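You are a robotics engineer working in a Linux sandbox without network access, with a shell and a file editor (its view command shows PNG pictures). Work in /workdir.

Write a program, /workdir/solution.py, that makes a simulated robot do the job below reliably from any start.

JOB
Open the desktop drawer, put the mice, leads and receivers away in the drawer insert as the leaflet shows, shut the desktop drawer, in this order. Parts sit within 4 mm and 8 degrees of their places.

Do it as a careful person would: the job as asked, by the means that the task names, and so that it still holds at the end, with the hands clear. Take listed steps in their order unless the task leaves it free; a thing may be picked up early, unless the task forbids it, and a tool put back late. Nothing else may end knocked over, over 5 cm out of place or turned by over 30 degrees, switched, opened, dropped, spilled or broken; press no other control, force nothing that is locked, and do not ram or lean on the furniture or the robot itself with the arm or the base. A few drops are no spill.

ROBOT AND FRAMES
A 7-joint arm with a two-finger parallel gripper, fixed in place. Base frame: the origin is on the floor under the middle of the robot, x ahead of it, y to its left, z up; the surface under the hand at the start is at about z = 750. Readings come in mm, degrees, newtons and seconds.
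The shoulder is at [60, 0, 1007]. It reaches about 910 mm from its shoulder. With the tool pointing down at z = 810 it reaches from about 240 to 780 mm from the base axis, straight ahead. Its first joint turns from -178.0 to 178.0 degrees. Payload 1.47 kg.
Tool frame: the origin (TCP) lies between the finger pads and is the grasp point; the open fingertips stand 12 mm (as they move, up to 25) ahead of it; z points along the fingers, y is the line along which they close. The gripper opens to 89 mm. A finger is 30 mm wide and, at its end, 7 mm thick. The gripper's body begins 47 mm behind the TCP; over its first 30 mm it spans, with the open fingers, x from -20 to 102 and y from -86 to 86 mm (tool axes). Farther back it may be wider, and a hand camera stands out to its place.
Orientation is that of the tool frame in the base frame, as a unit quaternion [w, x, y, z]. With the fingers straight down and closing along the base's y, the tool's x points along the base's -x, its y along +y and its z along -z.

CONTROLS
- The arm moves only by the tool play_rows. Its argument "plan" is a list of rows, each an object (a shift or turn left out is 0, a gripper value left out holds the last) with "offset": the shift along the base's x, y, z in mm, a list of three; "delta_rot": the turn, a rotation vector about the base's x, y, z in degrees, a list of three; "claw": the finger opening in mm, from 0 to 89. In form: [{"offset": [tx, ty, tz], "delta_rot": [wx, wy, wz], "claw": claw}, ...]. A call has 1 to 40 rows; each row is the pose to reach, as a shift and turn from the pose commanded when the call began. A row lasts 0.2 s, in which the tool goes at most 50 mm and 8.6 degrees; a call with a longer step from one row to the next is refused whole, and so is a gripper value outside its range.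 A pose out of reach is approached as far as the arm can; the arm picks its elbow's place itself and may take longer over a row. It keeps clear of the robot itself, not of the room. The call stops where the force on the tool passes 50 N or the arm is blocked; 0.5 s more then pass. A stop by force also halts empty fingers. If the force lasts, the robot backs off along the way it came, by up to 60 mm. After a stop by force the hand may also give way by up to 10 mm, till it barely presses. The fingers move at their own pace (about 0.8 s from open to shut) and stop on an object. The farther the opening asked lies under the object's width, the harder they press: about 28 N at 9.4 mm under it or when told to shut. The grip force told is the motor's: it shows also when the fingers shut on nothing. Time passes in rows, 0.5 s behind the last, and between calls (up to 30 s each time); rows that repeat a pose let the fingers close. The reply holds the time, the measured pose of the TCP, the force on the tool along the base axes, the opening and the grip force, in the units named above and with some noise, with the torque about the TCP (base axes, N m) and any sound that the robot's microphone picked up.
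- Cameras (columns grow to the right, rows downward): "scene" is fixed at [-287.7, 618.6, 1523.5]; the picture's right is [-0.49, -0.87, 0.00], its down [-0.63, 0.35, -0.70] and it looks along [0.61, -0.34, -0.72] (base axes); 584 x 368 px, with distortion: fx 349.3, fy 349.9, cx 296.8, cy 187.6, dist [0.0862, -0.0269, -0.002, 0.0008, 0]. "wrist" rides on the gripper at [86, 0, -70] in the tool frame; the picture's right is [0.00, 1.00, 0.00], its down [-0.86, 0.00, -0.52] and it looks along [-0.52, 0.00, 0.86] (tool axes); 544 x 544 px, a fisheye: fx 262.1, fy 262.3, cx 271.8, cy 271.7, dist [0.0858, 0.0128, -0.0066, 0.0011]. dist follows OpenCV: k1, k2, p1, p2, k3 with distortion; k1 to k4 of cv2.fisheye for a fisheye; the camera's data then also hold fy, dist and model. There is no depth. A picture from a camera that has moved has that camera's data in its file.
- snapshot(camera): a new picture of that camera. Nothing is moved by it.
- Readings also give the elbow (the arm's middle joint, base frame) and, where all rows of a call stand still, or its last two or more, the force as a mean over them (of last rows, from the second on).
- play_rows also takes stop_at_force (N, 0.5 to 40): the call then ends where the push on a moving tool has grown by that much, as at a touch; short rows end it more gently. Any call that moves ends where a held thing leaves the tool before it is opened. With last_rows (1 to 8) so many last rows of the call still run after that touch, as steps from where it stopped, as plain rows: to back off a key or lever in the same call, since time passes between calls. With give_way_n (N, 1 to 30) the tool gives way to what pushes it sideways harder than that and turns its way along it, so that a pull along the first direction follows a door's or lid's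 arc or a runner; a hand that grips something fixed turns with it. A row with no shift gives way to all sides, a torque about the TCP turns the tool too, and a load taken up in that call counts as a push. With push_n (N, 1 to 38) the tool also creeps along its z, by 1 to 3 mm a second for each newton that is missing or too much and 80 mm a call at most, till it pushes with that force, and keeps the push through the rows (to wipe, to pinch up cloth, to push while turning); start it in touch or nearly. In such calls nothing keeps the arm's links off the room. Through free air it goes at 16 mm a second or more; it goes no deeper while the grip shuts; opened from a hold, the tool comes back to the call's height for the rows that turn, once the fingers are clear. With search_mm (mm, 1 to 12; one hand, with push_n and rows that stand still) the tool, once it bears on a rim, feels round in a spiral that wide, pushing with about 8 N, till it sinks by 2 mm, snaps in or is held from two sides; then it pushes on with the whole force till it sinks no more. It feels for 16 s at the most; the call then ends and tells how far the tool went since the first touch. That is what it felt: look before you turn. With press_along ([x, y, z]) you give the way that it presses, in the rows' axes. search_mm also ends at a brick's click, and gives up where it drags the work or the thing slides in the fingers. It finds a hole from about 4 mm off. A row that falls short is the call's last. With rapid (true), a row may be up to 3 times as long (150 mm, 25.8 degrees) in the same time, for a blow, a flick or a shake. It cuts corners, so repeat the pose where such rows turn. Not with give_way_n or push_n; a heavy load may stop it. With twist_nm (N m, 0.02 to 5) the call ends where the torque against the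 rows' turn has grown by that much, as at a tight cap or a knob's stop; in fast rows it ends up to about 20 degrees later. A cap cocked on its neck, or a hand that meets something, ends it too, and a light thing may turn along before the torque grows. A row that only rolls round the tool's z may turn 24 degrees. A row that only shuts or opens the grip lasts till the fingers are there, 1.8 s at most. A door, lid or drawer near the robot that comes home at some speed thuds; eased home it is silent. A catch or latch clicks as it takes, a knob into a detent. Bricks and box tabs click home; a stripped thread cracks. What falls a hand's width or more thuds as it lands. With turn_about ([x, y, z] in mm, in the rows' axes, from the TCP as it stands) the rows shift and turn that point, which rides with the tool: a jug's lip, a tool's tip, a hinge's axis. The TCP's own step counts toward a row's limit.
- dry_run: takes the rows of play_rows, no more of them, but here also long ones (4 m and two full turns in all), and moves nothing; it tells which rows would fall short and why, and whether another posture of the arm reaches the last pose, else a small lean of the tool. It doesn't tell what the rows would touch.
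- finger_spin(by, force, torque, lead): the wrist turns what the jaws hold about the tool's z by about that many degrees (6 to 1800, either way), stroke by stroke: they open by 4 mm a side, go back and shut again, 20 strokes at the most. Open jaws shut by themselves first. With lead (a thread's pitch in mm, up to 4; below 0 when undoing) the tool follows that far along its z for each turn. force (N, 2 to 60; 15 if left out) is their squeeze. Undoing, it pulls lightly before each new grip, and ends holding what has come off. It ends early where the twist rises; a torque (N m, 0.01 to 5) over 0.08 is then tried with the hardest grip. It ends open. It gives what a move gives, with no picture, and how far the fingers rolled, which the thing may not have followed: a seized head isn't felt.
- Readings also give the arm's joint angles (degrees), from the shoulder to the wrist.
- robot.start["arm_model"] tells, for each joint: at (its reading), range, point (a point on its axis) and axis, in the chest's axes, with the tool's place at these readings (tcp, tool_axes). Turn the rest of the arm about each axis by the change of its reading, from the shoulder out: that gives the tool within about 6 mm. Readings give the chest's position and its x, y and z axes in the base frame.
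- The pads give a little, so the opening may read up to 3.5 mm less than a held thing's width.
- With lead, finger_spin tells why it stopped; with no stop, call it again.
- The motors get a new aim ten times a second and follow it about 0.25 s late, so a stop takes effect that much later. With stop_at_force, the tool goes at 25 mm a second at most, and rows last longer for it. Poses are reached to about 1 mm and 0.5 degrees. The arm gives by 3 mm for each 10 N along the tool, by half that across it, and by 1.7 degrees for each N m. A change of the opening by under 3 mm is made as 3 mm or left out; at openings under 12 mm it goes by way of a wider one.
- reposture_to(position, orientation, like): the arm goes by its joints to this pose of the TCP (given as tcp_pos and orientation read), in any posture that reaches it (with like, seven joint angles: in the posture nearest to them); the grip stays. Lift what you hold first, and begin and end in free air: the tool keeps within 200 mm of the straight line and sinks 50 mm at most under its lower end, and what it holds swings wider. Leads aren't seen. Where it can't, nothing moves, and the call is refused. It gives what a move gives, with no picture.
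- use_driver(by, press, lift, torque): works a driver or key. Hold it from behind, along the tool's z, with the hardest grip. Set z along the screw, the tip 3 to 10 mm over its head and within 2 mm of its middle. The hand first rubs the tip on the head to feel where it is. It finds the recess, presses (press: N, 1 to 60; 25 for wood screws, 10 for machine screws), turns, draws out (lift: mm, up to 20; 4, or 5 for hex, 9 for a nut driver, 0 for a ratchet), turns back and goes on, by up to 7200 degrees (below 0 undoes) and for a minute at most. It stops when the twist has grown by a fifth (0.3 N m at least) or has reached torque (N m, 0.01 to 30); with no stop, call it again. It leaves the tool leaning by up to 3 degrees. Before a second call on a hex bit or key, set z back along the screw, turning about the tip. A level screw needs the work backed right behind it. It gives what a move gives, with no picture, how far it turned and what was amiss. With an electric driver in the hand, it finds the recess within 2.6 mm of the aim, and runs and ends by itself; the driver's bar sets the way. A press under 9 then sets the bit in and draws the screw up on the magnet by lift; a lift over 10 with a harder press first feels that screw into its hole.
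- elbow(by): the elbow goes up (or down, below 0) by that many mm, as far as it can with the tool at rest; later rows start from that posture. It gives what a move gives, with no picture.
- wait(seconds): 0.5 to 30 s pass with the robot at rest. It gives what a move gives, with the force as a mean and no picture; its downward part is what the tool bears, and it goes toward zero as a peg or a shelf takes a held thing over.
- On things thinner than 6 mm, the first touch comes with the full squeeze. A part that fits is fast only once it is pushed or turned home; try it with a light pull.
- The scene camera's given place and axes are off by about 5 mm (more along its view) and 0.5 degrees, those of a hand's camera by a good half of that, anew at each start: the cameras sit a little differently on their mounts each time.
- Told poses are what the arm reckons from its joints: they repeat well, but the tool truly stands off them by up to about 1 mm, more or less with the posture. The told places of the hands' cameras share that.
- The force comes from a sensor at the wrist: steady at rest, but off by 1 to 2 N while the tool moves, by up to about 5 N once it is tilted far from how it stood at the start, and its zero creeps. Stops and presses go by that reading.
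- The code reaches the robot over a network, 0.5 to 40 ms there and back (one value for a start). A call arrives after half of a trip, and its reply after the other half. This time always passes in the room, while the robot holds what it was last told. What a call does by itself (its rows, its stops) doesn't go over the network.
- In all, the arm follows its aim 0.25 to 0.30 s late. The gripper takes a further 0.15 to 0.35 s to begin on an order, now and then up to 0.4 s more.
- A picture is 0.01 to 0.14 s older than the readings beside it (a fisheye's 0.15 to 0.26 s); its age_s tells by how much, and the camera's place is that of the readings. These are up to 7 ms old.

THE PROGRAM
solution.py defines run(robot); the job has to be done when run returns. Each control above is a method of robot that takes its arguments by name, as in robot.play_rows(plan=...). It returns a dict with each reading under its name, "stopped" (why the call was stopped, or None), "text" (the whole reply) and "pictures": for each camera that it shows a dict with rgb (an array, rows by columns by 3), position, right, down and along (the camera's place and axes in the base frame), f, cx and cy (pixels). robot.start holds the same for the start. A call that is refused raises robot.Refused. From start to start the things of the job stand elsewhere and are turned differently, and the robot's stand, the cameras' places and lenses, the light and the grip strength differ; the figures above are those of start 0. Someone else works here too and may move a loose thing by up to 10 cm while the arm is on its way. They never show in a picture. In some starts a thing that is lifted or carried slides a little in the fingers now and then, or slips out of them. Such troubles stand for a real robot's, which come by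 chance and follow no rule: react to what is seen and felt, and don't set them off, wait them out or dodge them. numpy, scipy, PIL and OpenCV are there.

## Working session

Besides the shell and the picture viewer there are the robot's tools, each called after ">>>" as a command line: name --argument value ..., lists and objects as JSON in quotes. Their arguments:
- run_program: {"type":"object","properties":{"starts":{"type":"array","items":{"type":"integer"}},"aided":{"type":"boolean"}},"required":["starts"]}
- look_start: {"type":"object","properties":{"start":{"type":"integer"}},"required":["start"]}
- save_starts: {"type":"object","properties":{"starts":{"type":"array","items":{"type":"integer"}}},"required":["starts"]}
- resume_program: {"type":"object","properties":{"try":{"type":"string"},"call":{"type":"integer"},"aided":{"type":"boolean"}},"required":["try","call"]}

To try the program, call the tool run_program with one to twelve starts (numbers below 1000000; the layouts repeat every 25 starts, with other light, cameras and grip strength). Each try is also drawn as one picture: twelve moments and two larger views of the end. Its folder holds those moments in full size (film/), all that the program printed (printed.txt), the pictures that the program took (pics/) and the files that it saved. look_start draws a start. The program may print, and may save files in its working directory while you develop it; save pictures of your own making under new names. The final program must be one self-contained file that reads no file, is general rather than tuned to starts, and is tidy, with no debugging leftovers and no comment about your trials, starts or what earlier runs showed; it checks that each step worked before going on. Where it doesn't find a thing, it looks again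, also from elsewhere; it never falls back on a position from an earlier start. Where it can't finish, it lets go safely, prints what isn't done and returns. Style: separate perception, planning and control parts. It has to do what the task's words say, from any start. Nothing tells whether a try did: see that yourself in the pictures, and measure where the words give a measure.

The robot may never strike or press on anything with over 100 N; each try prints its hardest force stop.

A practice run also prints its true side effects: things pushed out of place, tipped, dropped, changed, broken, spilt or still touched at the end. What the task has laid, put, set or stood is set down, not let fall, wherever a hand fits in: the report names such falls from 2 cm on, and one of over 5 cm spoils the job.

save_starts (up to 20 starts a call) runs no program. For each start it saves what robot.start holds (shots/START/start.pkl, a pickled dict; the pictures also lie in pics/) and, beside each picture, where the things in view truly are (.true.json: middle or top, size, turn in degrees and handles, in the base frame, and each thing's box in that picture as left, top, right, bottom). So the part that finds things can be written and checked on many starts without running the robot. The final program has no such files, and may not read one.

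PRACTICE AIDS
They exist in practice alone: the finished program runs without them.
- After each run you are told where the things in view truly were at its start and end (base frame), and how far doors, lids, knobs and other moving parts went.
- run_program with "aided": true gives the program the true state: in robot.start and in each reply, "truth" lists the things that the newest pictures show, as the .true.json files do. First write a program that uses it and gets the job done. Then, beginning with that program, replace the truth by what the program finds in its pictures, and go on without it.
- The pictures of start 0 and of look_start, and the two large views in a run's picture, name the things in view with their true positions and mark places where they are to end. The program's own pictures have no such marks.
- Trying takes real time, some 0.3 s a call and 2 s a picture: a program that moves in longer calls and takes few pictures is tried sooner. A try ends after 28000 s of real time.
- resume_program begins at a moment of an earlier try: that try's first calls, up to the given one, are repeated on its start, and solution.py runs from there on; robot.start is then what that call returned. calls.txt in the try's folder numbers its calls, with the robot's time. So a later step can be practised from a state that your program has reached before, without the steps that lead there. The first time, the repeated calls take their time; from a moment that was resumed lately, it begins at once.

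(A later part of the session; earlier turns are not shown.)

```bash
cd /workdir && wc -l src/*.py && cat dev/build.sh && cat dev/hook.py && ls dev
```

```text
   129 src/a_geometry.py
    66 src/b0_shapes.py
   316 src/b1_models.py
   132 src/c1_vision.py
   109 src/c2_cabinet.py
   272 src/c3_things.py
   132 src/c4_tumbled.py
   405 src/d_planning.py
   151 src/e_control.py
   321 src/f_skills.py
   175 src/g_job.py
  2208 total
#!/bin/bash
cd /workdir; cat src/*.py > solution.py; [ "$1" = final ] || cat dev/hook.py >> solution.py; python -m py_compile solution.py && wc -l solution.py


# ---------------- DEV HOOK ----------------
import pickle as _pk, sys as _sys, time as _time, traceback as _tb
np.set_printoptions(suppress=True,linewidth=200,precision=1)
_L=open('log.txt','w'); _S={'n':0,'truth':None,'t':0,'calls':0}
def _log(*a): print(*a,file=_L,flush=True)
def _vec(T): return np.r_[T[:3,3],Rotation.from_matrix(T[:3,:3]).as_rotvec(degrees=True)]
def _kn(k): return k.name+('' if k not in FALLEN else str(FALLEN.index(k)))
def _who():
    f=_sys._getframe(2);n=[]
    while f and len(n)<6:
        if not f.f_code.co_name.startswith(('_','<')): n.append(f.f_code.co_name)
        f=f.f_back
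    return '<'.join(n)
_call=Arm.call
def _c(self,control,aim=None,**a):
    _S['calls']+=1
    try: _call(self,control,aim,**a)
    finally:
        r=self._r
        _log('#%d'%_S['calls'],'t%.0f'%r['t'],_who(),len(a.get('plan',[])),self.pose[:3,3],'' if aim is None else 'e%s'%(self.pose-aim)[:3,3],'w',self.opening,'g',r['grasp_force'],'F',r['force'],'j',np.round(r['joint angles']).astype(int),self.stopped or '', (r['text'][r['text'].find('sound'):][:60] if 'sound' in r['text'] else ''))
Arm.call=_c
_note=Arm.note
def _n(self,r): self._r=r; _note(self,r)
Arm.note=_n
def _p(self,camera):
    r=self.robot.snapshot(camera=camera); _S['n']+=1; _S['calls']+=1; _S['truth']=r.get('truth')
    J=_S.get('job');W=J and J.world
    st=W and dict(cab=(W.cabinet.pose,W.cabinet.leaflet,W.cabinet.opened),loose=[(_kn(t.kind),t.pose) for t in W.loose],filled=[p.filled for p in W.places])
    _pk.dump(dict(picture=r['pictures'][camera],truth=r.get('truth'),tool=self.arm.pose,opening=self.arm.opening,mount=self.mount,who=_who(),state=st,call=_S['calls'],extra=_S.get('extra')),open('p%03d.pkl'%_S['n'],'wb'))
    _log('#%d PIC %d'%(_S['calls'],_S['n']),_who(),'cpu %.0f'%_time.process_time())
    return sharpened(r['pictures'][camera])
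Cameras.picture=_p
_NM={'white travel mouse':WHITE_MOUSE,'black travel mouse':BLACK_MOUSE,'tied lead':LEAD,'white receiver':RECEIVER,'receiver stand':STAND}
def _err(kind,pose):
    ts=[t for t in _S['truth'] or [] if _NM.get(t['name']) is kind]
    if not ts: return ''
    c=apply(pose,(0,0,kind.size[2]/2)); t=min(ts,key=lambda t:np.linalg.norm(t['centre']-c))
    T=shift(*t['centre'])@turn(z=t['yaw']-(90 if kind is STAND else 0))
    e=_vec(inverse(T)@pose@shift(z=kind.size[2]/2))
    if kind in (STAND,RECEIVER): e[5]=(wrap(bearing(pose[:3,0])-bearing(T[:3,0]))+90)%180-90; e[3:5]=0
    return 'err '+str(e)
def _wrap(name,show):
    f=globals()[name]
    def g(*a,**k):
        r=f(*a,**k)
        try: _log('   ',name,show(r,*a))
        except Exception as e: _log('   ',name,'?',e)
        return r
    globals()[name]=g
_wrap('fit_held',lambda r,kind,tool,hold,*a: None if r is None else '%s change %s prior %s post %s'%(kind.name,_vec(hold@inverse(r)),_err(kind,tool@inverse(hold)),_err(kind,tool@inverse(r))))
_wrap('fit_insert',lambda r,pose,*a:'%.2f seen %.2f change %s'%(r.support,r.seen,_vec(inverse(pose)@r.pose)))
_wrap('find_camera_mount',lambda r,p,m: r is not None and _vec(inverse(m)@r))
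_wrap('find_things',lambda r,*a:[t.kind.name+str(t.pose[:2,3].round()) for t in r])
_wrap('find_strays',lambda r,*a:[_kn(t.kind)+str(t.pose[:3,3].round()) for t in r])
_wrap('receivers_in',lambda r,*a:len(r))
_wrap('fit_cabinet',lambda r,*a:r is not None and _vec(r))
_ft=fit_thing
def fit_thing(kind,pose,*a,**k):
    r=_ft(kind,pose,*a,**k)
    if _sys._getframe(1).f_code.co_name not in('find_things','find_strays','receivers_in'): _log('    fit',_kn(kind),'%.2f seen %.2f'%(r.support,r.seen),'change',_vec(inverse(pose)@r.pose)[[0,1,5]],_err(kind,r.pose))
    return r
_co=Handler.carry_out
def _carry(self,world,tr):
    _S['extra']=dict(kind=_kn(tr.thing.kind),hold=tr.grip.hold,goal=tr.goal,place=tr.place and world.places.index(tr.place))
    h=tr.grip.hold;C=inverse(world.cabinet.pose)
    _log('== TRANSFER',_kn(tr.thing.kind),_vec(C@tr.thing.pose)[[0,1,5]],'->',_vec(C@tr.goal)[[0,1,5]],'place' if tr.place else 'desk','az%d lean%d cost %.1f'%(bearing(h[:3,0]),round(np.degrees(np.arcsin(h[2,0]))),tr.cost))
    return _co(self,world,tr)
Handler.carry_out=_carry
_fi=Handler.feel_in
def _f(self,tool,place):
    n=_S['calls'];r=_fi(self,tool,place);d=self.arm.pose[:3,3]-tool[:3,3]
    _log('    feel_in',place.kind.name,r,'probes',(_S['calls']-n)//2,'at',np.array([d@tool[:3,0],d@tool[:3,1],d[2]]));return r
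Handler.feel_in=_f
_ji=Job.__init__
def _j(self,robot): _S['job']=None; _ji(self,robot); _S['job']=self
Job.__init__=_j
_print=print
def print(*a,**k):
    if 'file' not in k: _print('**',*a,file=_L,flush=True); a=('#%d'%_S['calls'],)+a
    _print(*a,**k)
_run=run
def run(robot):
    t0=_time.time()
    try: _run(robot)
    except Exception: _print(_tb.format_exc()[-900:]); _log(_tb.format_exc())
    _print('calls',_S['calls'],'pics',_S['n'],'cpu %.0f wall %.0f'%(_time.process_time(),_time.time()-t0))
ba.py
base.py
build.sh
cam.py
close.py
collect_survey.py
drop.py
ed.py
ex1.py
ex2.py
ex3.py
ex4.py
ex5.py
feat.py
grip1.py
grip2.py
grip3.py
hook.py
leaf1.py
lg.sh
lib.py
ls.sh
meas.py
meas2.py
mkdrop.sh
mkresume.py
mkscatter.sh
mont.py
old_explore.py
rec.py
scatter.py
shapefit.py
slips.py
src_bak1
src_bak2
src_bak3
summ.py
t1.py
t10.py
t11.py
t12.py
t13.py
t14.py
t15.py
t16.py
t17.py
t18.py
t2.py
t3.py
t4.py
t5.py
t6.py
t7.py
t8.py
t9.py
two.py
ver.py
```

```bash
cd /workdir && cat src/a_geometry.py src/b0_shapes.py src/b1_models.py
```

```text
"""Open a desktop drawer, put mice, leads and receivers into its insert, and shut it.

The parts are geometry, models of the things, perception, planning, control and the job.
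Units are mm, degrees and newtons. A pose is a 4x4 matrix, in the robot's base frame unless
its name says otherwise.
"""
import contextlib
import functools
import itertools
from dataclasses import dataclass, field, replace

import cv2
import numpy as np
from scipy import ndimage, optimize
from scipy.spatial.transform import Rotation

# ======================================================================================
# Geometry
# ======================================================================================

IDENTITY = np.eye(4)


def shift(x=0.0, y=0.0, z=0.0):
    pose = np.eye(4)
    pose[:3, 3] = x, y, z
    return pose


def displacement(vector):
    """The pose for a shift (first three values) and a rotation vector (last three)."""
    pose = shift(*vector[:3])
    pose[:3, :3] = cv2.Rodrigues(np.radians(np.array(vector[3:], float)))[0]
    return pose


def turn(x=0.0, y=0.0, z=0.0):
    return displacement((0, 0, 0, x, y, z))


def raised(pose, height):
    return shift(z=height) @ pose


def inverse(pose):
    return np.linalg.inv(pose)


def apply(pose, points):
    return np.asarray(points, float) @ pose[:3, :3].T + pose[:3, 3]


def difference(start, goal):
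    """Shift and rotation vector, along the base axes, that lead from start to goal."""
    rotation = Rotation.from_matrix(goal[:3, :3] @ start[:3, :3].T)
    return goal[:3, 3] - start[:3, 3], rotation.as_rotvec(degrees=True)


def nudged(pose, way, spin):
    """The pose after a shift and a turn about its own origin, both along the base axes."""
    return shift(*pose[:3, 3] + way) @ turn(*spin) @ shift(*-pose[:3, 3]) @ pose


def gap(start, goal):
    """Distance and angle between two poses."""
    return tuple(float(np.linalg.norm(part)) for part in difference(start, goal))


def bearing(vector):
    return float(np.degrees(np.arctan2(vector[1], vector[0])))


def wrap(angle):
    return (angle + 180) % 360 - 180


def unit(vectors):
    return vectors / np.maximum(np.linalg.norm(vectors, axis=-1, keepdims=True), 1e-9)


def grid(*axes):
    """All combinations of the axes' values, one point a row."""
    return np.stack(np.meshgrid(*axes, indexing="ij"), -1).reshape(-1, len(axes)).astype(float)


def resample(corners, step):
    """Points at even steps along a polyline, and its direction at each."""
    corners = np.asarray(corners, float)
    run = np.r_[0, np.cumsum(np.linalg.norm(np.diff(corners, axis=0), axis=1))]
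    count = max(2, round(run[-1] / step))
    marks = (np.arange(count) + 0.5) * run[-1] / count
    before, points, after = (np.stack([np.interp(marks + d, run, c) for c in corners.T], 1)
                             for d in (-step / 4, 0, step / 4))
    return points, unit(after - before)


class Box:
    """A cuboid, given by its x, y and z ranges in some frame."""

    def __init__(self, x, y, z, frame=IDENTITY):
        self.ranges = np.sort(np.array([x, y, z], float))
        self.frame = frame
        self.half = np.ptp(self.ranges, axis=1) / 2
        self.pose = frame @ shift(*self.ranges.mean(1))
        self.to_local = inverse(self.pose)

    def placed(self, pose):
        return Box(*self.ranges, pose @ self.frame)

    def grown(self, margin):
        return Box(*(self.ranges + (-margin, margin)), self.frame)

    def distance(self, points):
        """Distance of each point from the box, negative inside it."""
        beyond = np.abs(apply(self.to_local, points)) - self.half
        return np.linalg.norm(np.maximum(beyond, 0), axis=-1) + np.minimum(beyond.max(-1), 0)

    def hides(self, eye, points):
        """Whether the box lies between the eye and each point."""
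        start = apply(self.to_local, eye)
        way = apply(self.to_local, points) - start + 1e-9
        low, high = (-self.half - start) / way, (self.half - start) / way
        enter, leave = np.minimum(low, high).max(-1), np.maximum(low, high).min(-1)
        return (enter < leave) & (enter < 1) & (leave > 0)

    def surface(self, step=np.inf):
        """Points on the faces, no farther apart than step."""
        points = grid(*(np.linspace(-h, h, 2 + int(2 * h / step)) for h in self.half))
        return apply(self.pose, points[np.isclose(np.abs(points), self.half).any(1)])


# ======================================================================================
# Models: shapes, the hand, the cabinet and the things
# ======================================================================================

# An edge's contrast weighs the change of red, green and blue from its left to its right side.
DARK_LEFT = (1 / 3, 1 / 3, 1 / 3)
MUCH_DARKER_LEFT = (0.14, 0.14, 0.14)  # too little weight for the soft rim of a shadow
DARK_BLUISH_LEFT = (0.6, 0.35, -0.5)
LIGHT_LEFT = (-1 / 3, -1 / 3, -1 / 3)
BLUE_LEFT = (1, 0, -1)
GREY_LEFT = (-1, 0, 0.6)  # with blue or black on the right
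BLACK_LEFT = (-0.3, 0, 0.7)  # with blue or something light on the right


@dataclass
class Edges:
    points: np.ndarray
    tangents: np.ndarray
    contrast: np.ndarray

    @staticmethod
    def line(corners, contrast, step):
        points, tangents = resample(corners, step)
        return Edges(points, tangents, np.tile(np.array(contrast, float), (len(points), 1)))

    @staticmethod
    def joined(parts):
        return Edges(*(np.concatenate([getattr(part, name) for part in parts])
                       for name in ("points", "tangents", "contrast")))


def with_mirror_image(corners, contrast):
    """A line and its counterpart on the other side of the plane x = 0."""
    return [(corners, contrast), (np.multiply(corners, (-1, 1, 1))[::-1], contrast)]


def dark_line(corners):
    """The two edges of a thin dark line that runs straight as seen from above."""
    left = 0.6 * unit(np.cross((0, 0, 1), np.subtract(corners[-1], corners[0])))
    return [(corners - left, DARK_LEFT), ((corners + left)[::-1], DARK_LEFT)]


class Shape:
    """What shows of a thing in a picture: fixed lines, and the outlines of its convex bodies."""

    def __init__(self, lines=(), bodies=(), step=4.0):
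        self.lines = [Edges.line(corners, contrast, step) for corners, contrast in lines]
        self.bodies = list(bodies)
        self.step = step

    def edges(self, eye):
        outlines = [Edges.line(self.outline(points, eye), contrast, self.step)
                    for points, contrast in self.bodies]
        return Edges.joined(self.lines + outlines)

    @staticmethod
    def outline(points, eye):
        """The closed outline of a convex body as seen from the eye, with the body on its left."""
        along = unit(points.mean(0) - eye)
        right = unit(np.cross(along, np.eye(3)[np.abs(along).argmin()]))
        rays = (points - eye) @ np.stack([right, np.cross(along, right), along], 1)
        hull = cv2.convexHull((1000 * rays[:, :2] / rays[:, 2:]).astype(np.float32),
                              clockwise=True, returnPoints=False).ravel()
        return points[np.r_[hull, hull[0]]]


def loft(rings, power, taper=0.0):
    """Points on a stack of rounded rings, each given as height, half width, rear and front."""
    angles = np.linspace(0, 2 * np.pi, 40, endpoint=False)
    x, y = (np.sign(v) * np.abs(v) ** (2 / power) for v in (np.cos(angles), np.sin(angles)))
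    return np.vstack([np.c_[half * x * (1 - taper * y), rear + (front - rear) * (y + 1) / 2,
                            np.full(len(x), z)] for z, half, rear, front in rings])


def rounded_rectangle(x, y, width, length, radius):
    """A closed outline in the plane z = 0, anticlockwise."""
    points = []
    for quarter, (sx, sy) in enumerate(((1, 1), (-1, 1), (-1, -1), (1, -1))):
        for angle in np.radians(90 * quarter + np.linspace(0, 90, 6)):
            points.append((x + sx * (width / 2 - radius) + radius * np.cos(angle),
                           y + sy * (length / 2 - radius) + radius * np.sin(angle), 0))
    return np.array(points + points[:1])


# ---- The hand, in the tool frame

FULL_OPENING = 89.0
FINGER_HALF_WIDTH = 15.0
CAMERA = (86.0, 0.0, -70.0)
HAND_BODY = Box((-25, 25), (-52, 52), (-150, -47))
HAND_FITTINGS = [Box((25, 108), (-16, 16), (-100, -65)),     # camera and bracket
                 Box((-57, -25), (-17, 17), (-122, -82)),    # connector
                 Box((-45, 45), (-45, 45), (-290, -110))]    # wrist
# Edges of one half of the open hand, as the hand's camera sees them.
HAND_EDGES = [([(-11.1, -44.4, 11.2), (10.2, -44.35, 11.15)], DARK_LEFT),
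              ([(-15.05, -44.45, -21.0), (-14.95, -44.4, 7.6)], DARK_LEFT),
              ([(15.2, -46.5, 10.45), (15.25, -50.1, 10.4)], DARK_LEFT),
              ([(15.25, -51.45, 7.45), (15.15, -51.55, -4.9)], DARK_LEFT),
              ([(7.25, -65.35, -34.55), (7.1, -73.25, -42.25)], DARK_LEFT),
              ([(24.4, -28.0, -46.4), (22.8, -37.8, -46.85), (23.0, -42.9, -48.85),
                (22.85, -46.35, -51.05), (22.3, -48.55, -53.4), (22.8, -49.0, -57.0),
                (21.9, -50.6, -67.15)], LIGHT_LEFT)]


def fingertip_reach(opening):
    """How far the fingertips stand ahead of the TCP; they swing on links 55 mm long."""
    return float(np.sqrt(55 ** 2 - (opening / 2 - 9) ** 2) - 30)


def finger_boxes(opening):
    boxes = []
    for side in (IDENTITY, turn(z=180)):
        tip = side @ shift(0, opening / 2, fingertip_reach(opening))
        boxes += [Box((-FINGER_HALF_WIDTH, FINGER_HALF_WIDTH), (0, 7), (-42, 0), tip),
                  Box((-12, 12), (7, 12), (-42, -9), tip),
                  Box((-14, 14), (-7, 40), (-8, 8), tip @ shift(0, 8, -44) @ turn(x=-45)),
                  Box((-14, 14), (-8, 43), (-100, -66), tip)]
    return boxes


# ---- The things. Each has its origin under its middle and is gripped across its x.


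@dataclass(frozen=True, eq=False)
class Kind:
    name: str
    size: tuple
    body: np.ndarray      # points whose convex hull makes its outline
    light: bool           # lighter than the desk
    grip_height: float    # of the fingertips over its underside
    play: float = 2.0     # how far off it may be and still go into its place
    probes: int = 5       # at so many spots it is tried there
    sunk: float = 3.0     # this close to the bottom of its place it is surely in
    standing: "Kind" = None       # for a thing that has fallen over: what it is when it stands,
    rotation: tuple = (0, 0, 0)   # and the turn that it has made

    @property
    def top(self):
        """The middle of its body's upper face."""
        return np.r_[(self.body.min(0) + self.body.max(0))[:2] / 2, self.body[:, 2].max()]

    def box(self, pose=IDENTITY):
        width, length, height = self.size
        return Box((-width / 2, width / 2), (-length / 2, length / 2), (0, height), pose)


MOUSE_RINGS = [(1, 27, -49.5, 49), (7, 28.2, -50.6, 50), (18, 28, -49.7, 48.9),
               (24, 25.6, -44.2, 40.6), (28, 21.2, -30.2, 18), (31.5, 8, -12, 6)]
MOUSE_SEAMS = [[(-25, 0.7, 24.3), (-22, 0.7, 27.2), (-16, 0.7, 30), (-7, 0.7, 31.6),
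                (7, 0.7, 31.6), (16, 0.7, 30), (22, 0.7, 27.2), (25, 0.7, 24.3)],
               [(0, 3, 31.8), (0, 12, 31.2)], [(0, 40, 24.3), (0, 46, 20.6)]]
MOUSE_WELL = [(0, 13.9, 30.7), (3.5, 15.4, 30.5), (4.3, 17, 30.6), (4.3, 34.3, 27), (3.5, 36.6, 25.2),
              (0, 38.4, 24.4)]  # its right half
MOUSE_WHEEL = [(3, 20, 30.5), (3, 34, 28)]  # its right side
LEAD_RINGS = [(1, 9.8, -39.5, 39.5), (4, 10.5, -39.8, 39.8), (13, 10.2, -40, 40),
              (16, 6.9, -38.6, 38.6)]
LEAD_BAND = [(8, 7.5, 17), (-8, 7.5, 17)]
LEAD_PLUG_SIDE = [(2.3, -27, 14), (2.3, -10, 14)]
LEAD_PLUG = [(0, y, 15.5) for y in range(-25, -11, 2)]  # the silver one
RECEIVER_RINGS = [(12, 7.9, -3.9, 3.9), (32.8, 7.9, -3.9, 3.9), (33.6, 7.2, -3.2, 3.2)]
PLUG_LENGTH = 11.0


def fallen(kind, rotation, grip_height):
    """The kind as it lies after this turn, again with its origin under its middle."""
    size = tuple(np.abs(apply(turn(*rotation), kind.size)).round())
    frame = shift(z=size[2] / 2) @ turn(*rotation) @ shift(z=-kind.size[2] / 2)
    return Kind(kind.name, size, apply(frame, kind.body), kind.light, grip_height,
                standing=kind, rotation=rotation)


WHITE_MOUSE = Kind("white mouse", (56, 100, 32), loft(MOUSE_RINGS, 3, 0.04), True, grip_height=10)
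BLACK_MOUSE = Kind("black mouse", (56, 100, 32), loft(MOUSE_RINGS, 3, 0.04), False, grip_height=10)
LEAD = Kind("lead", (26, 82, 17), loft(LEAD_RINGS, 4.8), False, grip_height=7, sunk=1.5)
RECEIVER = Kind("receiver", (16, 8, 33), loft(RECEIVER_RINGS, 8), True,
                grip_height=19, play=0.55, probes=13, sunk=5.5)
STAND = Kind("receiver stand", (40, 90, 20), Box((-20, 20), (-45, 45), (0, 20)).surface(), False,
             grip_height=4)
MICE = (WHITE_MOUSE, BLACK_MOUSE)
MICE_ON_BACK = tuple(fallen(mouse, (0, 180, 0), 10) for mouse in MICE)
MICE_ON_SIDE = tuple(fallen(mouse, (0, 90, 0), 22) for mouse in MICE)  # the underside faces -x
LEAD_ON_SIDE = fallen(LEAD, (0, 90, 0), 7)
LYING_RECEIVERS = (fallen(RECEIVER, (-90, 0, 0), 2.5),                 # the plug points to -y
                   fallen(RECEIVER, (-69.28, 69.28, 69.28), 4))
FALLEN = (*MICE_ON_BACK, *MICE_ON_SIDE, LEAD_ON_SIDE, *LYING_RECEIVERS)
STOWING_ORDER = (WHITE_MOUSE, BLACK_MOUSE, LEAD, RECEIVER)
STAND_SLOTS = [shift(0, y, 20 - PLUG_LENGTH) @ turn(z=90) for y in (-22, 22)]


@dataclass(eq=False)
class Thing:
    kind: Kind
    pose: np.ndarray

    @property
    def box(self):
        return self.kind.box(self.pose)

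    @property
    def middle(self):
        return self.box.pose[:3, 3]

    @property
    def on_desk(self):
        """Whether it lies flat on the desk."""
        return self.pose[2, 3] < DESK_HEIGHT + 2 and self.pose[2, 2] > 0.999


# ---- The leaflet: a sheet that leans back. Its origin is the middle of its lower edge.

SHEET = turn(x=60)
SHEET_SIZE = (420, 300)
LEAFLET_DARK_DRAWINGS = [[(57.5, 45.5), (194, 45.5), (194, 89.5), (57.5, 89.5)],
                         [(-94, 70.5), (34.5, 44), (44, 77.5), (-82.5, 102.5)],
                         [(-197, 190), (-111.5, 172.5), (-106, 194.5), (-191, 211.5)]]
LEAFLET_PALE_DRAWINGS = [[(-197, 57.5), (-111, 40), (-105, 62.5), (-190, 79.5)],
                         [(105, 188), (190, 170.5), (196, 193), (111, 209.5)],
                         [(-100, 165), (0, 146), (0, 197), (-100, 215)],
                         [(0, 164), (99, 146), (99, 200), (0, 214)]]
LEAFLET_MICE = [(90, 59), (114, 59), (138, 59), (161.5, 59)]  # in the view from above

# ---- The cabinet. Its origin is on the desk under the middle of the shut drawer's front;
#      x points to the right and y to the back.

DESK_HEIGHT = 750.0
DESK_STRIP = ((-560, 560), (-355, 80))  # the part of the desk that is searched, in x and y
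HALF_FRONT = 262.0
CABINET_TOP = 88.0
DRAWER_TRAVEL = 165.0
HANDLE = (0.0, -31.0, 55.0)
HANDLE_THICKNESS = 10.0
LEAFLET_FOOT = shift(0, 25, CABINET_TOP)
INSERT = shift(0, 95, 27)  # the middle of its top face, with the drawer shut
INSERT_RANGES = ((-238.5, 238.5), (-76, 76))
MOUSE_POCKETS = [shift(x, -4.8, -9) for x in (-126, -42, 42, 126)]
LEAD_POCKETS = [shift(x, 16.2, -6.5) for x in (-198, 198)]
RECEIVER_SLOTS = [shift(x, -47.9, -PLUG_LENGTH) for x in (-198, 198)]


@dataclass
class Cabinet:
    pose: np.ndarray
    leaflet: np.ndarray
    opened: float = 0.0

    @property
    def is_open(self):
        return self.opened > DRAWER_TRAVEL - 8

    @property
    def drawer(self):
        return self.pose @ shift(y=-self.opened)

    @property
    def insert(self):
        return self.drawer @ INSERT

    def at(self, x, y, z):
        return apply(self.pose, (x, y, z))

    def contains(self, point):
        """Whether the point is in or over the drawer."""
        return bool(Box(*INSERT_RANGES, (-30, 200), self.insert).distance(point) < 5)

    def with_insert_at(self, insert):
        """The cabinet as it must stand for its insert to have this pose."""
        opened = self.opened - (inverse(self.insert) @ insert)[1, 3]
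        return Cabinet(insert @ inverse(INSERT) @ shift(y=opened), self.leaflet, opened)

    def carcass_boxes(self):
        width, height = SHEET_SIZE
        return [Box((-HALF_FRONT, HALF_FRONT), (20, 260), (0, CABINET_TOP), self.pose),
                Box((-width / 2, width / 2), (0, height), (-20, 0), self.leaflet @ SHEET)]

    def front_box(self):
        return Box((-HALF_FRONT, HALF_FRONT), (0, 18), (0, CABINET_TOP - 1), self.drawer)

    def handle_boxes(self):
        return [Box(x, y, (50, 60), self.drawer)
                for x, y in (((-53, 53), (-36, -26)), ((-53, -43), (-26, 0)), ((43, 53), (-26, 0)))]

    def tray_boxes(self):
        return [Box(x, y, (0, top), self.drawer)
                for x, y, top in (((-248, -239), (18, 181), 39), ((239, 248), (18, 181), 39),
                                  ((-248, 248), (173, 181), 39), ((-239, 239), (18, 173), 27))]

    def blinds(self):
        """What may hide a part of the insert."""
        return self.carcass_boxes() + [self.front_box()]

    def boxes(self):
        return self.carcass_boxes() + [self.front_box()] + self.handle_boxes() + self.tray_boxes()


@dataclass(eq=False)
class Place:
    kind: Kind
    local: np.ndarray  # in the insert's frame
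    stowed: bool = False  # the hand has put a thing in
    filled: bool = False  # and that was still there at the last look

    @property
    def depth(self):
        return -self.local[2, 3]


@dataclass
class World:
    """What is known: the cabinet, the places in its insert, and the things that are not in one."""

    cabinet: Cabinet
    places: list
    loose: list = field(default_factory=list)
    maps: list = field(default_factory=list)  # of the desk

    def pose_of(self, place):
        return self.cabinet.insert @ place.local

    def empty_places(self, kind):
        return [place for place in self.places if place.kind is kind and not place.filled]

    def all_loose(self, kind):
        return [thing for thing in self.loose if thing.kind.name == kind.name]

    def missing(self):
        """The kinds of which fewer things are known than places are empty."""
        return [kind for kind in STOWING_ORDER if len(self.all_loose(kind)) < len(self.empty_places(kind))]

    def things(self):
        return self.loose + [Thing(p.kind, self.pose_of(p)) for p in self.places if p.filled]

    def riders(self, thing):
        """The receivers that move along with the thing, if that is their stand."""
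        slots = [thing.pose @ slot for slot in STAND_SLOTS if thing.kind is STAND]
        return [other for other in self.loose
                if other.kind is RECEIVER and any(gap(other.pose, slot)[0] < 5 for slot in slots)]

    def movable(self):
        """The loose things, apart from those that ride on the stand."""
        riders = [rider for thing in self.loose for rider in self.riders(thing)]
        return [thing for thing in self.loose if thing not in riders]

    def astray(self):
        """The loose things that lie in the drawer, or on or against something."""
        return [thing for thing in self.movable() if not thing.on_desk]

    def without(self, thing):
        gone = [thing, *self.riders(thing)]
        return replace(self, loose=[other for other in self.loose if other not in gone])

    def with_drawer_open(self):
        return replace(self, cabinet=replace(self.cabinet, opened=DRAWER_TRAVEL))

    def moved(self, thing, pose):
        """The thing, and after it its riders, as they would be with the thing at this pose."""
        move = pose @ inverse(thing.pose)
        return [Thing(part.kind, move @ part.pose) for part in (thing, *self.riders(thing))]

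    def learn(self, found):
        """Take the things found, clearest first, as the loose ones: no more than there can be."""
        self.loose = []
        for thing in found:
            places = [place for place in self.places if place.kind.name == thing.kind.name]
            most = sum(not place.filled for place in places) if places else 1
            if len(self.all_loose(thing.kind)) < most:
                self.loose.append(thing)

    def correct(self, thing, pose):
        for part, moved in zip([thing, *self.riders(thing)], self.moved(thing, pose)):
            part.pose = moved.pose

    def is_bare(self, points):
        return np.any([surface.shows_bare(points) for surface in self.maps], axis=0).all()


def places_for(mice):
    """The insert's places, for these kinds of mice from left to right."""
    return ([Place(kind, pocket) for kind, pocket in zip(mice, MOUSE_POCKETS)]
            + [Place(LEAD, pocket) for pocket in LEAD_POCKETS]
            + [Place(RECEIVER, slot) for slot in RECEIVER_SLOTS])
```

```bash
cd /workdir && cat src/c1_vision.py src/c2_cabinet.py
```

```text
# ======================================================================================
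# Perception: pictures, and fitting a shape's edges to them
# ======================================================================================


def told_camera_pose(picture):
    axes = np.stack([picture["right"], picture["down"], picture["along"]], axis=1)
    pose = shift(*picture["position"])
    pose[:3, :3] = Rotation.from_matrix(axes).as_matrix()
    return pose


def sharpened(picture):
    """The picture with soft edges made about as steep as those of a sharp camera."""
    rgb = np.asarray(picture["rgb"], np.float32)
    grey = cv2.blur(rgb.mean(-1), (1, 3))
    slope, rise = np.abs(grey[:, 4:-2] - grey[:, 2:-4]) / 2, np.abs(grey[:, 6:] - grey[:, :-6])
    edges = (rise >= np.percentile(rise, 98)) & (slope == ndimage.maximum_filter1d(slope, 7, axis=1))
    steepness = max(np.median(slope[edges] / np.maximum(rise[edges], 1)), 0.1)
    amount = np.clip((0.42 / steepness) ** 2 - 1, 0, 1.5)
    return dict(picture, rgb=rgb + amount * (rgb - cv2.GaussianBlur(rgb, (0, 0), 1.5)))


class View:
    """A picture, the pose of its camera, and the boxes that block its sight."""

    def __init__(self, picture, pose, blinds=()):
        self.picture = picture
        self.rgb = np.asarray(picture["rgb"], np.float32)
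        self.pose = pose
        self.eye = pose[:3, 3]
        self.to_camera = inverse(pose)
        self.blinds = list(blinds)
        self.fisheye = picture.get("model") == "fisheye"
        self.centre = np.array([picture["cx"], picture["cy"]])
        self.focal = np.array([picture["f"], picture.get("fy", picture["f"])])

    def project(self, points):
        x, y, z = np.moveaxis(apply(self.to_camera, points), -1, 0)
        k = self.picture.get("dist", (0,) * 5)
        if self.fisheye:
            radius = np.hypot(x, y) + 1e-9
            angle = np.arctan2(radius, z)
            scale = angle * np.polyval([k[3], k[2], k[1], k[0], 1], angle ** 2) / radius
            plane = x * scale, y * scale
        else:
            x, y = (np.clip(c / np.maximum(z, 1), -1.5, 1.5) for c in (x, y))
            r2 = x * x + y * y
            scale = np.polyval([k[4], k[1], k[0], 1], r2)
            plane = (x * scale + 2 * k[2] * x * y + k[3] * (r2 + 2 * x * x),
                     y * scale + 2 * k[3] * x * y + k[2] * (r2 + 2 * y * y))
        return np.stack(plane, -1) * self.focal + self.centre

    def colours(self, pixels):
        """The picture's colour at each of a set of pixel positions."""
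        flat = np.asarray(pixels, np.float32).reshape(-1, 2)
        rows = np.resize(flat, (len(flat) // 1024 + 1, 1024, 2))
        values = cv2.remap(self.rgb, rows, None, cv2.INTER_CUBIC, borderMode=cv2.BORDER_REPLICATE)
        return values.reshape(-1, 3)[:len(flat)].reshape(*np.shape(pixels)[:-1], 3)

    def sees(self, points, blinds=()):
        pixels = self.project(points)
        height, width = self.rgb.shape[:2]
        seen = ((pixels > 3) & (pixels < (width - 4, height - 4))).all(-1)
        if self.fisheye:
            seen &= np.linalg.norm(pixels - self.centre, axis=-1) < 0.57 * width
        for box in (*self.blinds, *blinds):
            seen &= ~box.hides(self.eye, points)
        return seen


@dataclass
class Fit:
    pose: np.ndarray
    support: float  # share of the visible edge points that lie on an edge of the picture
    seen: float     # share of the shape's edge points that are visible


def edge_candidates(view, pixels, normals, contrast, reach):
    """Offsets along each normal at which the picture has an edge, and each edge's weight."""
    steps = np.arange(-reach - 1, reach + 1.1, 0.5)
    line = pixels[:, None] + normals[:, None] * steps[:, None]
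    aside = normals[:, None, ::-1] * (1, -1)
    profile = sum(view.colours(line + k * aside) for k in (-1, 0, 1)) / 3
    slope = profile[:, 2:] - profile[:, :-2]
    strength = (slope * contrast[:, None]).sum(-1)
    before, middle, after = strength[:, :-2], strength[:, 1:-1], strength[:, 2:]
    peak = (middle > before) & (middle >= after) & (middle > 0)
    fine = 0.25 * (before - after) / np.minimum(before - 2 * middle + after, -1e-6)
    relative = middle / (profile[:, 2:-2].mean(-1) + 30)
    return steps[2:-2] + fine * peak, peak * np.minimum(relative / 0.06, 3) ** 2


def observe(edges, pose, view, reach, blinds):
    """For each visible edge point: how it moves in the picture with the pose, and its candidates."""
    seen = view.sees(apply(pose, edges.points), blinds)
    points, contrast = edges.points[seen], edges.contrast[seen]
    pixels = view.project(apply(pose, points))
    tangents = unit(view.project(apply(pose, points + 0.1 * edges.tangents[seen])) - pixels)
    normals = tangents[:, ::-1] * (-1, 1)
    moved = [view.project(apply(pose @ displacement(step), points)) for step in np.eye(6) * 0.01]
    rates = np.stack([((m - pixels) * normals).sum(1) / 0.01 for m in moved], 1)
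    return rates, *edge_candidates(view, pixels, normals, contrast, reach), seen


def fit_shape(shape, pose, views, freedom, reach=12, blinds=()):
    """Move a shape so that its edges lie on those in the views.

    freedom holds the expected errors of the pose along and about the shape's own axes (0 holds
    one fixed); reach is how far, in pixels, an edge may lie from where the pose puts it.
    """
    freedom = np.array(freedom, float)
    change, support, seen = np.zeros(6), np.zeros(1), np.zeros(1)
    for span in (reach, max(reach // 2, 3), 3):
        now = pose @ displacement(change * freedom)
        parts = [observe(shape.edges(apply(inverse(now), view.eye)), now, view, span, blinds)
                 for view in views]
        rates, offsets, weights, seen = (np.concatenate(part) for part in zip(*parts))
        if len(rates) < 8:
            return Fit(pose, 0.0, 0.0)
        rates, step = rates * freedom, np.zeros(6)
        for spread in np.geomspace(span * 0.6, 0.7, 8):
            likely = weights * np.exp(-0.5 * ((offsets - (rates @ step)[:, None]) / spread) ** 2)
            total = likely.sum(1)
            target = (likely * offsets).sum(1) / (total + 1e-9)
            support = total / (total + 0.5)
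            weighted = rates.T * support / spread ** 2
            step = np.linalg.solve(weighted @ rates + np.eye(6), weighted @ target - change)
        change += step
    return Fit(pose @ displacement(change * freedom), float(support.mean()), float(seen.mean()))


# ---- The hand's camera


def find_camera_mount(pictures, told_mount):
    """The camera's pose in the tool frame, from where the open hand shows in its pictures."""
    to_camera = inverse(told_mount)
    lines = [(apply(to_camera, half), contrast) for corners, contrast in HAND_EDGES
             for half in (corners, np.multiply(corners, (1, -1, 1))[::-1])]
    blend = dict(pictures[0], rgb=np.mean([picture["rgb"] for picture in pictures], axis=0))
    shape, views = Shape(lines, step=1.5), [View(blend, IDENTITY)]
    fits = [fit_shape(shape, shift(z=z), views, (2, 2, 5, 0.25, 0.25, 0.25), reach=24)
            for z in (0, -5, 5)]
    best = max(fits, key=lambda fit: fit.support)
    return told_mount @ inverse(best.pose) if best.support > 0.7 else None


# ---- The leaflet and the cabinet


def on_sheet(points):
    return apply(SHEET, np.c_[np.asarray(points, float), np.zeros(len(points))])


def leaflet_pattern():
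    """Points spread over the sheet, and how light each of them is."""
    width, height = SHEET_SIZE
    image = np.ones((height, width), np.float32)
    for drawings, tone in ((LEAFLET_DARK_DRAWINGS, 0.3), (LEAFLET_PALE_DRAWINGS, 0.65)):
        for corners in drawings:
            cv2.fillPoly(image, [np.add(corners, (width / 2, 0)).astype(np.int32)], tone)
    image = cv2.GaussianBlur(image, (0, 0), 7)
    points = grid(np.arange(-190, 191, 20), np.arange(14, 230, 18))
    return on_sheet(points), image[points[:, 1].astype(int), points[:, 0].astype(int) + width // 2]


def guess_leaflet(view):
    """The pose at which the leaflet's pattern matches the view best, and how well, from 0 to 1."""
    points, tones = leaflet_pattern()
    soft = View(dict(view.picture, rgb=cv2.GaussianBlur(view.rgb, (0, 0), 2)), view.pose, view.blinds)

    def match(places):
        cos, sin = np.cos(np.radians(places[:, 2:])), np.sin(np.radians(places[:, 2:]))
        world = np.stack(np.broadcast_arrays(
            places[:, :1] + cos * points[:, 0] - sin * points[:, 1],
            places[:, 1:2] + sin * points[:, 0] + cos * points[:, 1],
            DESK_HEIGHT + CABINET_TOP + points[:, 2]), -1)
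        seen = soft.sees(world)
        share = seen / np.maximum(seen.sum(1, keepdims=True), 1)
        grey = soft.colours(soft.project(world)).mean(-1)
        a, b = (v - (v * share).sum(1, keepdims=True) for v in (grey, tones))
        spread = ((a * a * share).sum(1) + 30) * ((b * b * share).sum(1) + 1e-3)
        return (a * b * share).sum(1) / np.sqrt(spread) * np.minimum(seen.mean(1) / 0.7, 1)

    spots = grid(*[np.arange(-1000, 1001, 18)] * 2)
    spots = spots[np.abs(np.linalg.norm(spots, axis=1) - 720) < 200]
    spots = spots[view.sees(np.c_[spots, np.full(len(spots), DESK_HEIGHT + 2 * CABINET_TOP)])]
    if not len(spots):
        return IDENTITY, 0.0
    facing = np.degrees(np.arctan2(spots[:, 1], spots[:, 0])) - 90
    rounds = [np.c_[spots, facing + askew] for askew in range(-24, 25, 6)]
    places = np.vstack(rounds)[np.argsort(np.concatenate([match(r) for r in rounds]))[-12:]]
    for step in (8, 4, 2):
        places = (places[:, None] + grid(*[(-step, 0, step)] * 3) * (1, 1, 0.3)).reshape(-1, 3)
        places = places[np.argsort(match(places))[-12:]]
    x, y, yaw = places[-1]
    return shift(x, y, DESK_HEIGHT + CABINET_TOP) @ turn(z=yaw), float(match(places[-1:])[0])


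def fit_leaflet(pose, views):
    drawings = LEAFLET_DARK_DRAWINGS + LEAFLET_PALE_DRAWINGS[:2]
    shape = Shape([(on_sheet(corners + corners[:1]), DARK_LEFT) for corners in drawings], step=6)
    fits = [fit_shape(shape, pose @ shift(x, y), views, (15, 15, 0, 0, 0, 3), reach=16)
            for x, y in ((0, 0), (-15, 0), (15, 0), (0, -15), (0, 15))]
    best = max(fits, key=lambda fit: fit.support)
    return best.pose if best.support > 0.65 else None


def read_leaflet(pose, view):
    """The kinds of mice from left to right, as the leaflet's view from above shows them."""
    patches = np.array([apply(pose, on_sheet(grid((-3, 0, 3), (-3, 0, 3)) + spot))
                        for spot in LEAFLET_MICE])
    if not view.sees(patches).all():
        return None
    tones = view.colours(view.project(patches)).mean((1, 2))
    order = np.sort(tones)
    if order[2] < 1.4 * order[1]:
        return None
    return [WHITE_MOUSE if tone > order[1] else BLACK_MOUSE for tone in tones]


def front_shape():
    """The shut cabinet's front: panel, seam, sides and handle."""
    w, top = HALF_FRONT - 0.5, CABINET_TOP - 1
    _, y, z = HANDLE
    ring = [(4.5 * np.cos(a), 4.5 * np.sin(a)) for a in np.radians(np.arange(0, 360, 30))]
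    bar = np.array([(x, y + a, z + b) for x in (-48, 48) for a, b in ring])
    outline = [(-w, 130, top), (-w, 1, top), (-w, 1, 1), (w, 1, 1), (w, 1, top), (w, 130, top)]
    return Shape([(outline, LIGHT_LEFT), ([(w, 18.5, top), (-w, 18.5, top)], LIGHT_LEFT)],
                 [(bar, LIGHT_LEFT)], step=5)


def fit_cabinet(guess, views):
    """The pose of the shut cabinet, from a guess that may be some centimetres off."""
    fits = [fit_shape(front_shape(), guess @ shift(x, y), views, (10, 6, 0, 0, 0, 2), reach=8)
            for x, y in grid(np.arange(-45, 46, 15), (0, -10))]
    best = max(fits, key=lambda fit: fit.support)
    return best.pose if best.support > 0.5 else None
```

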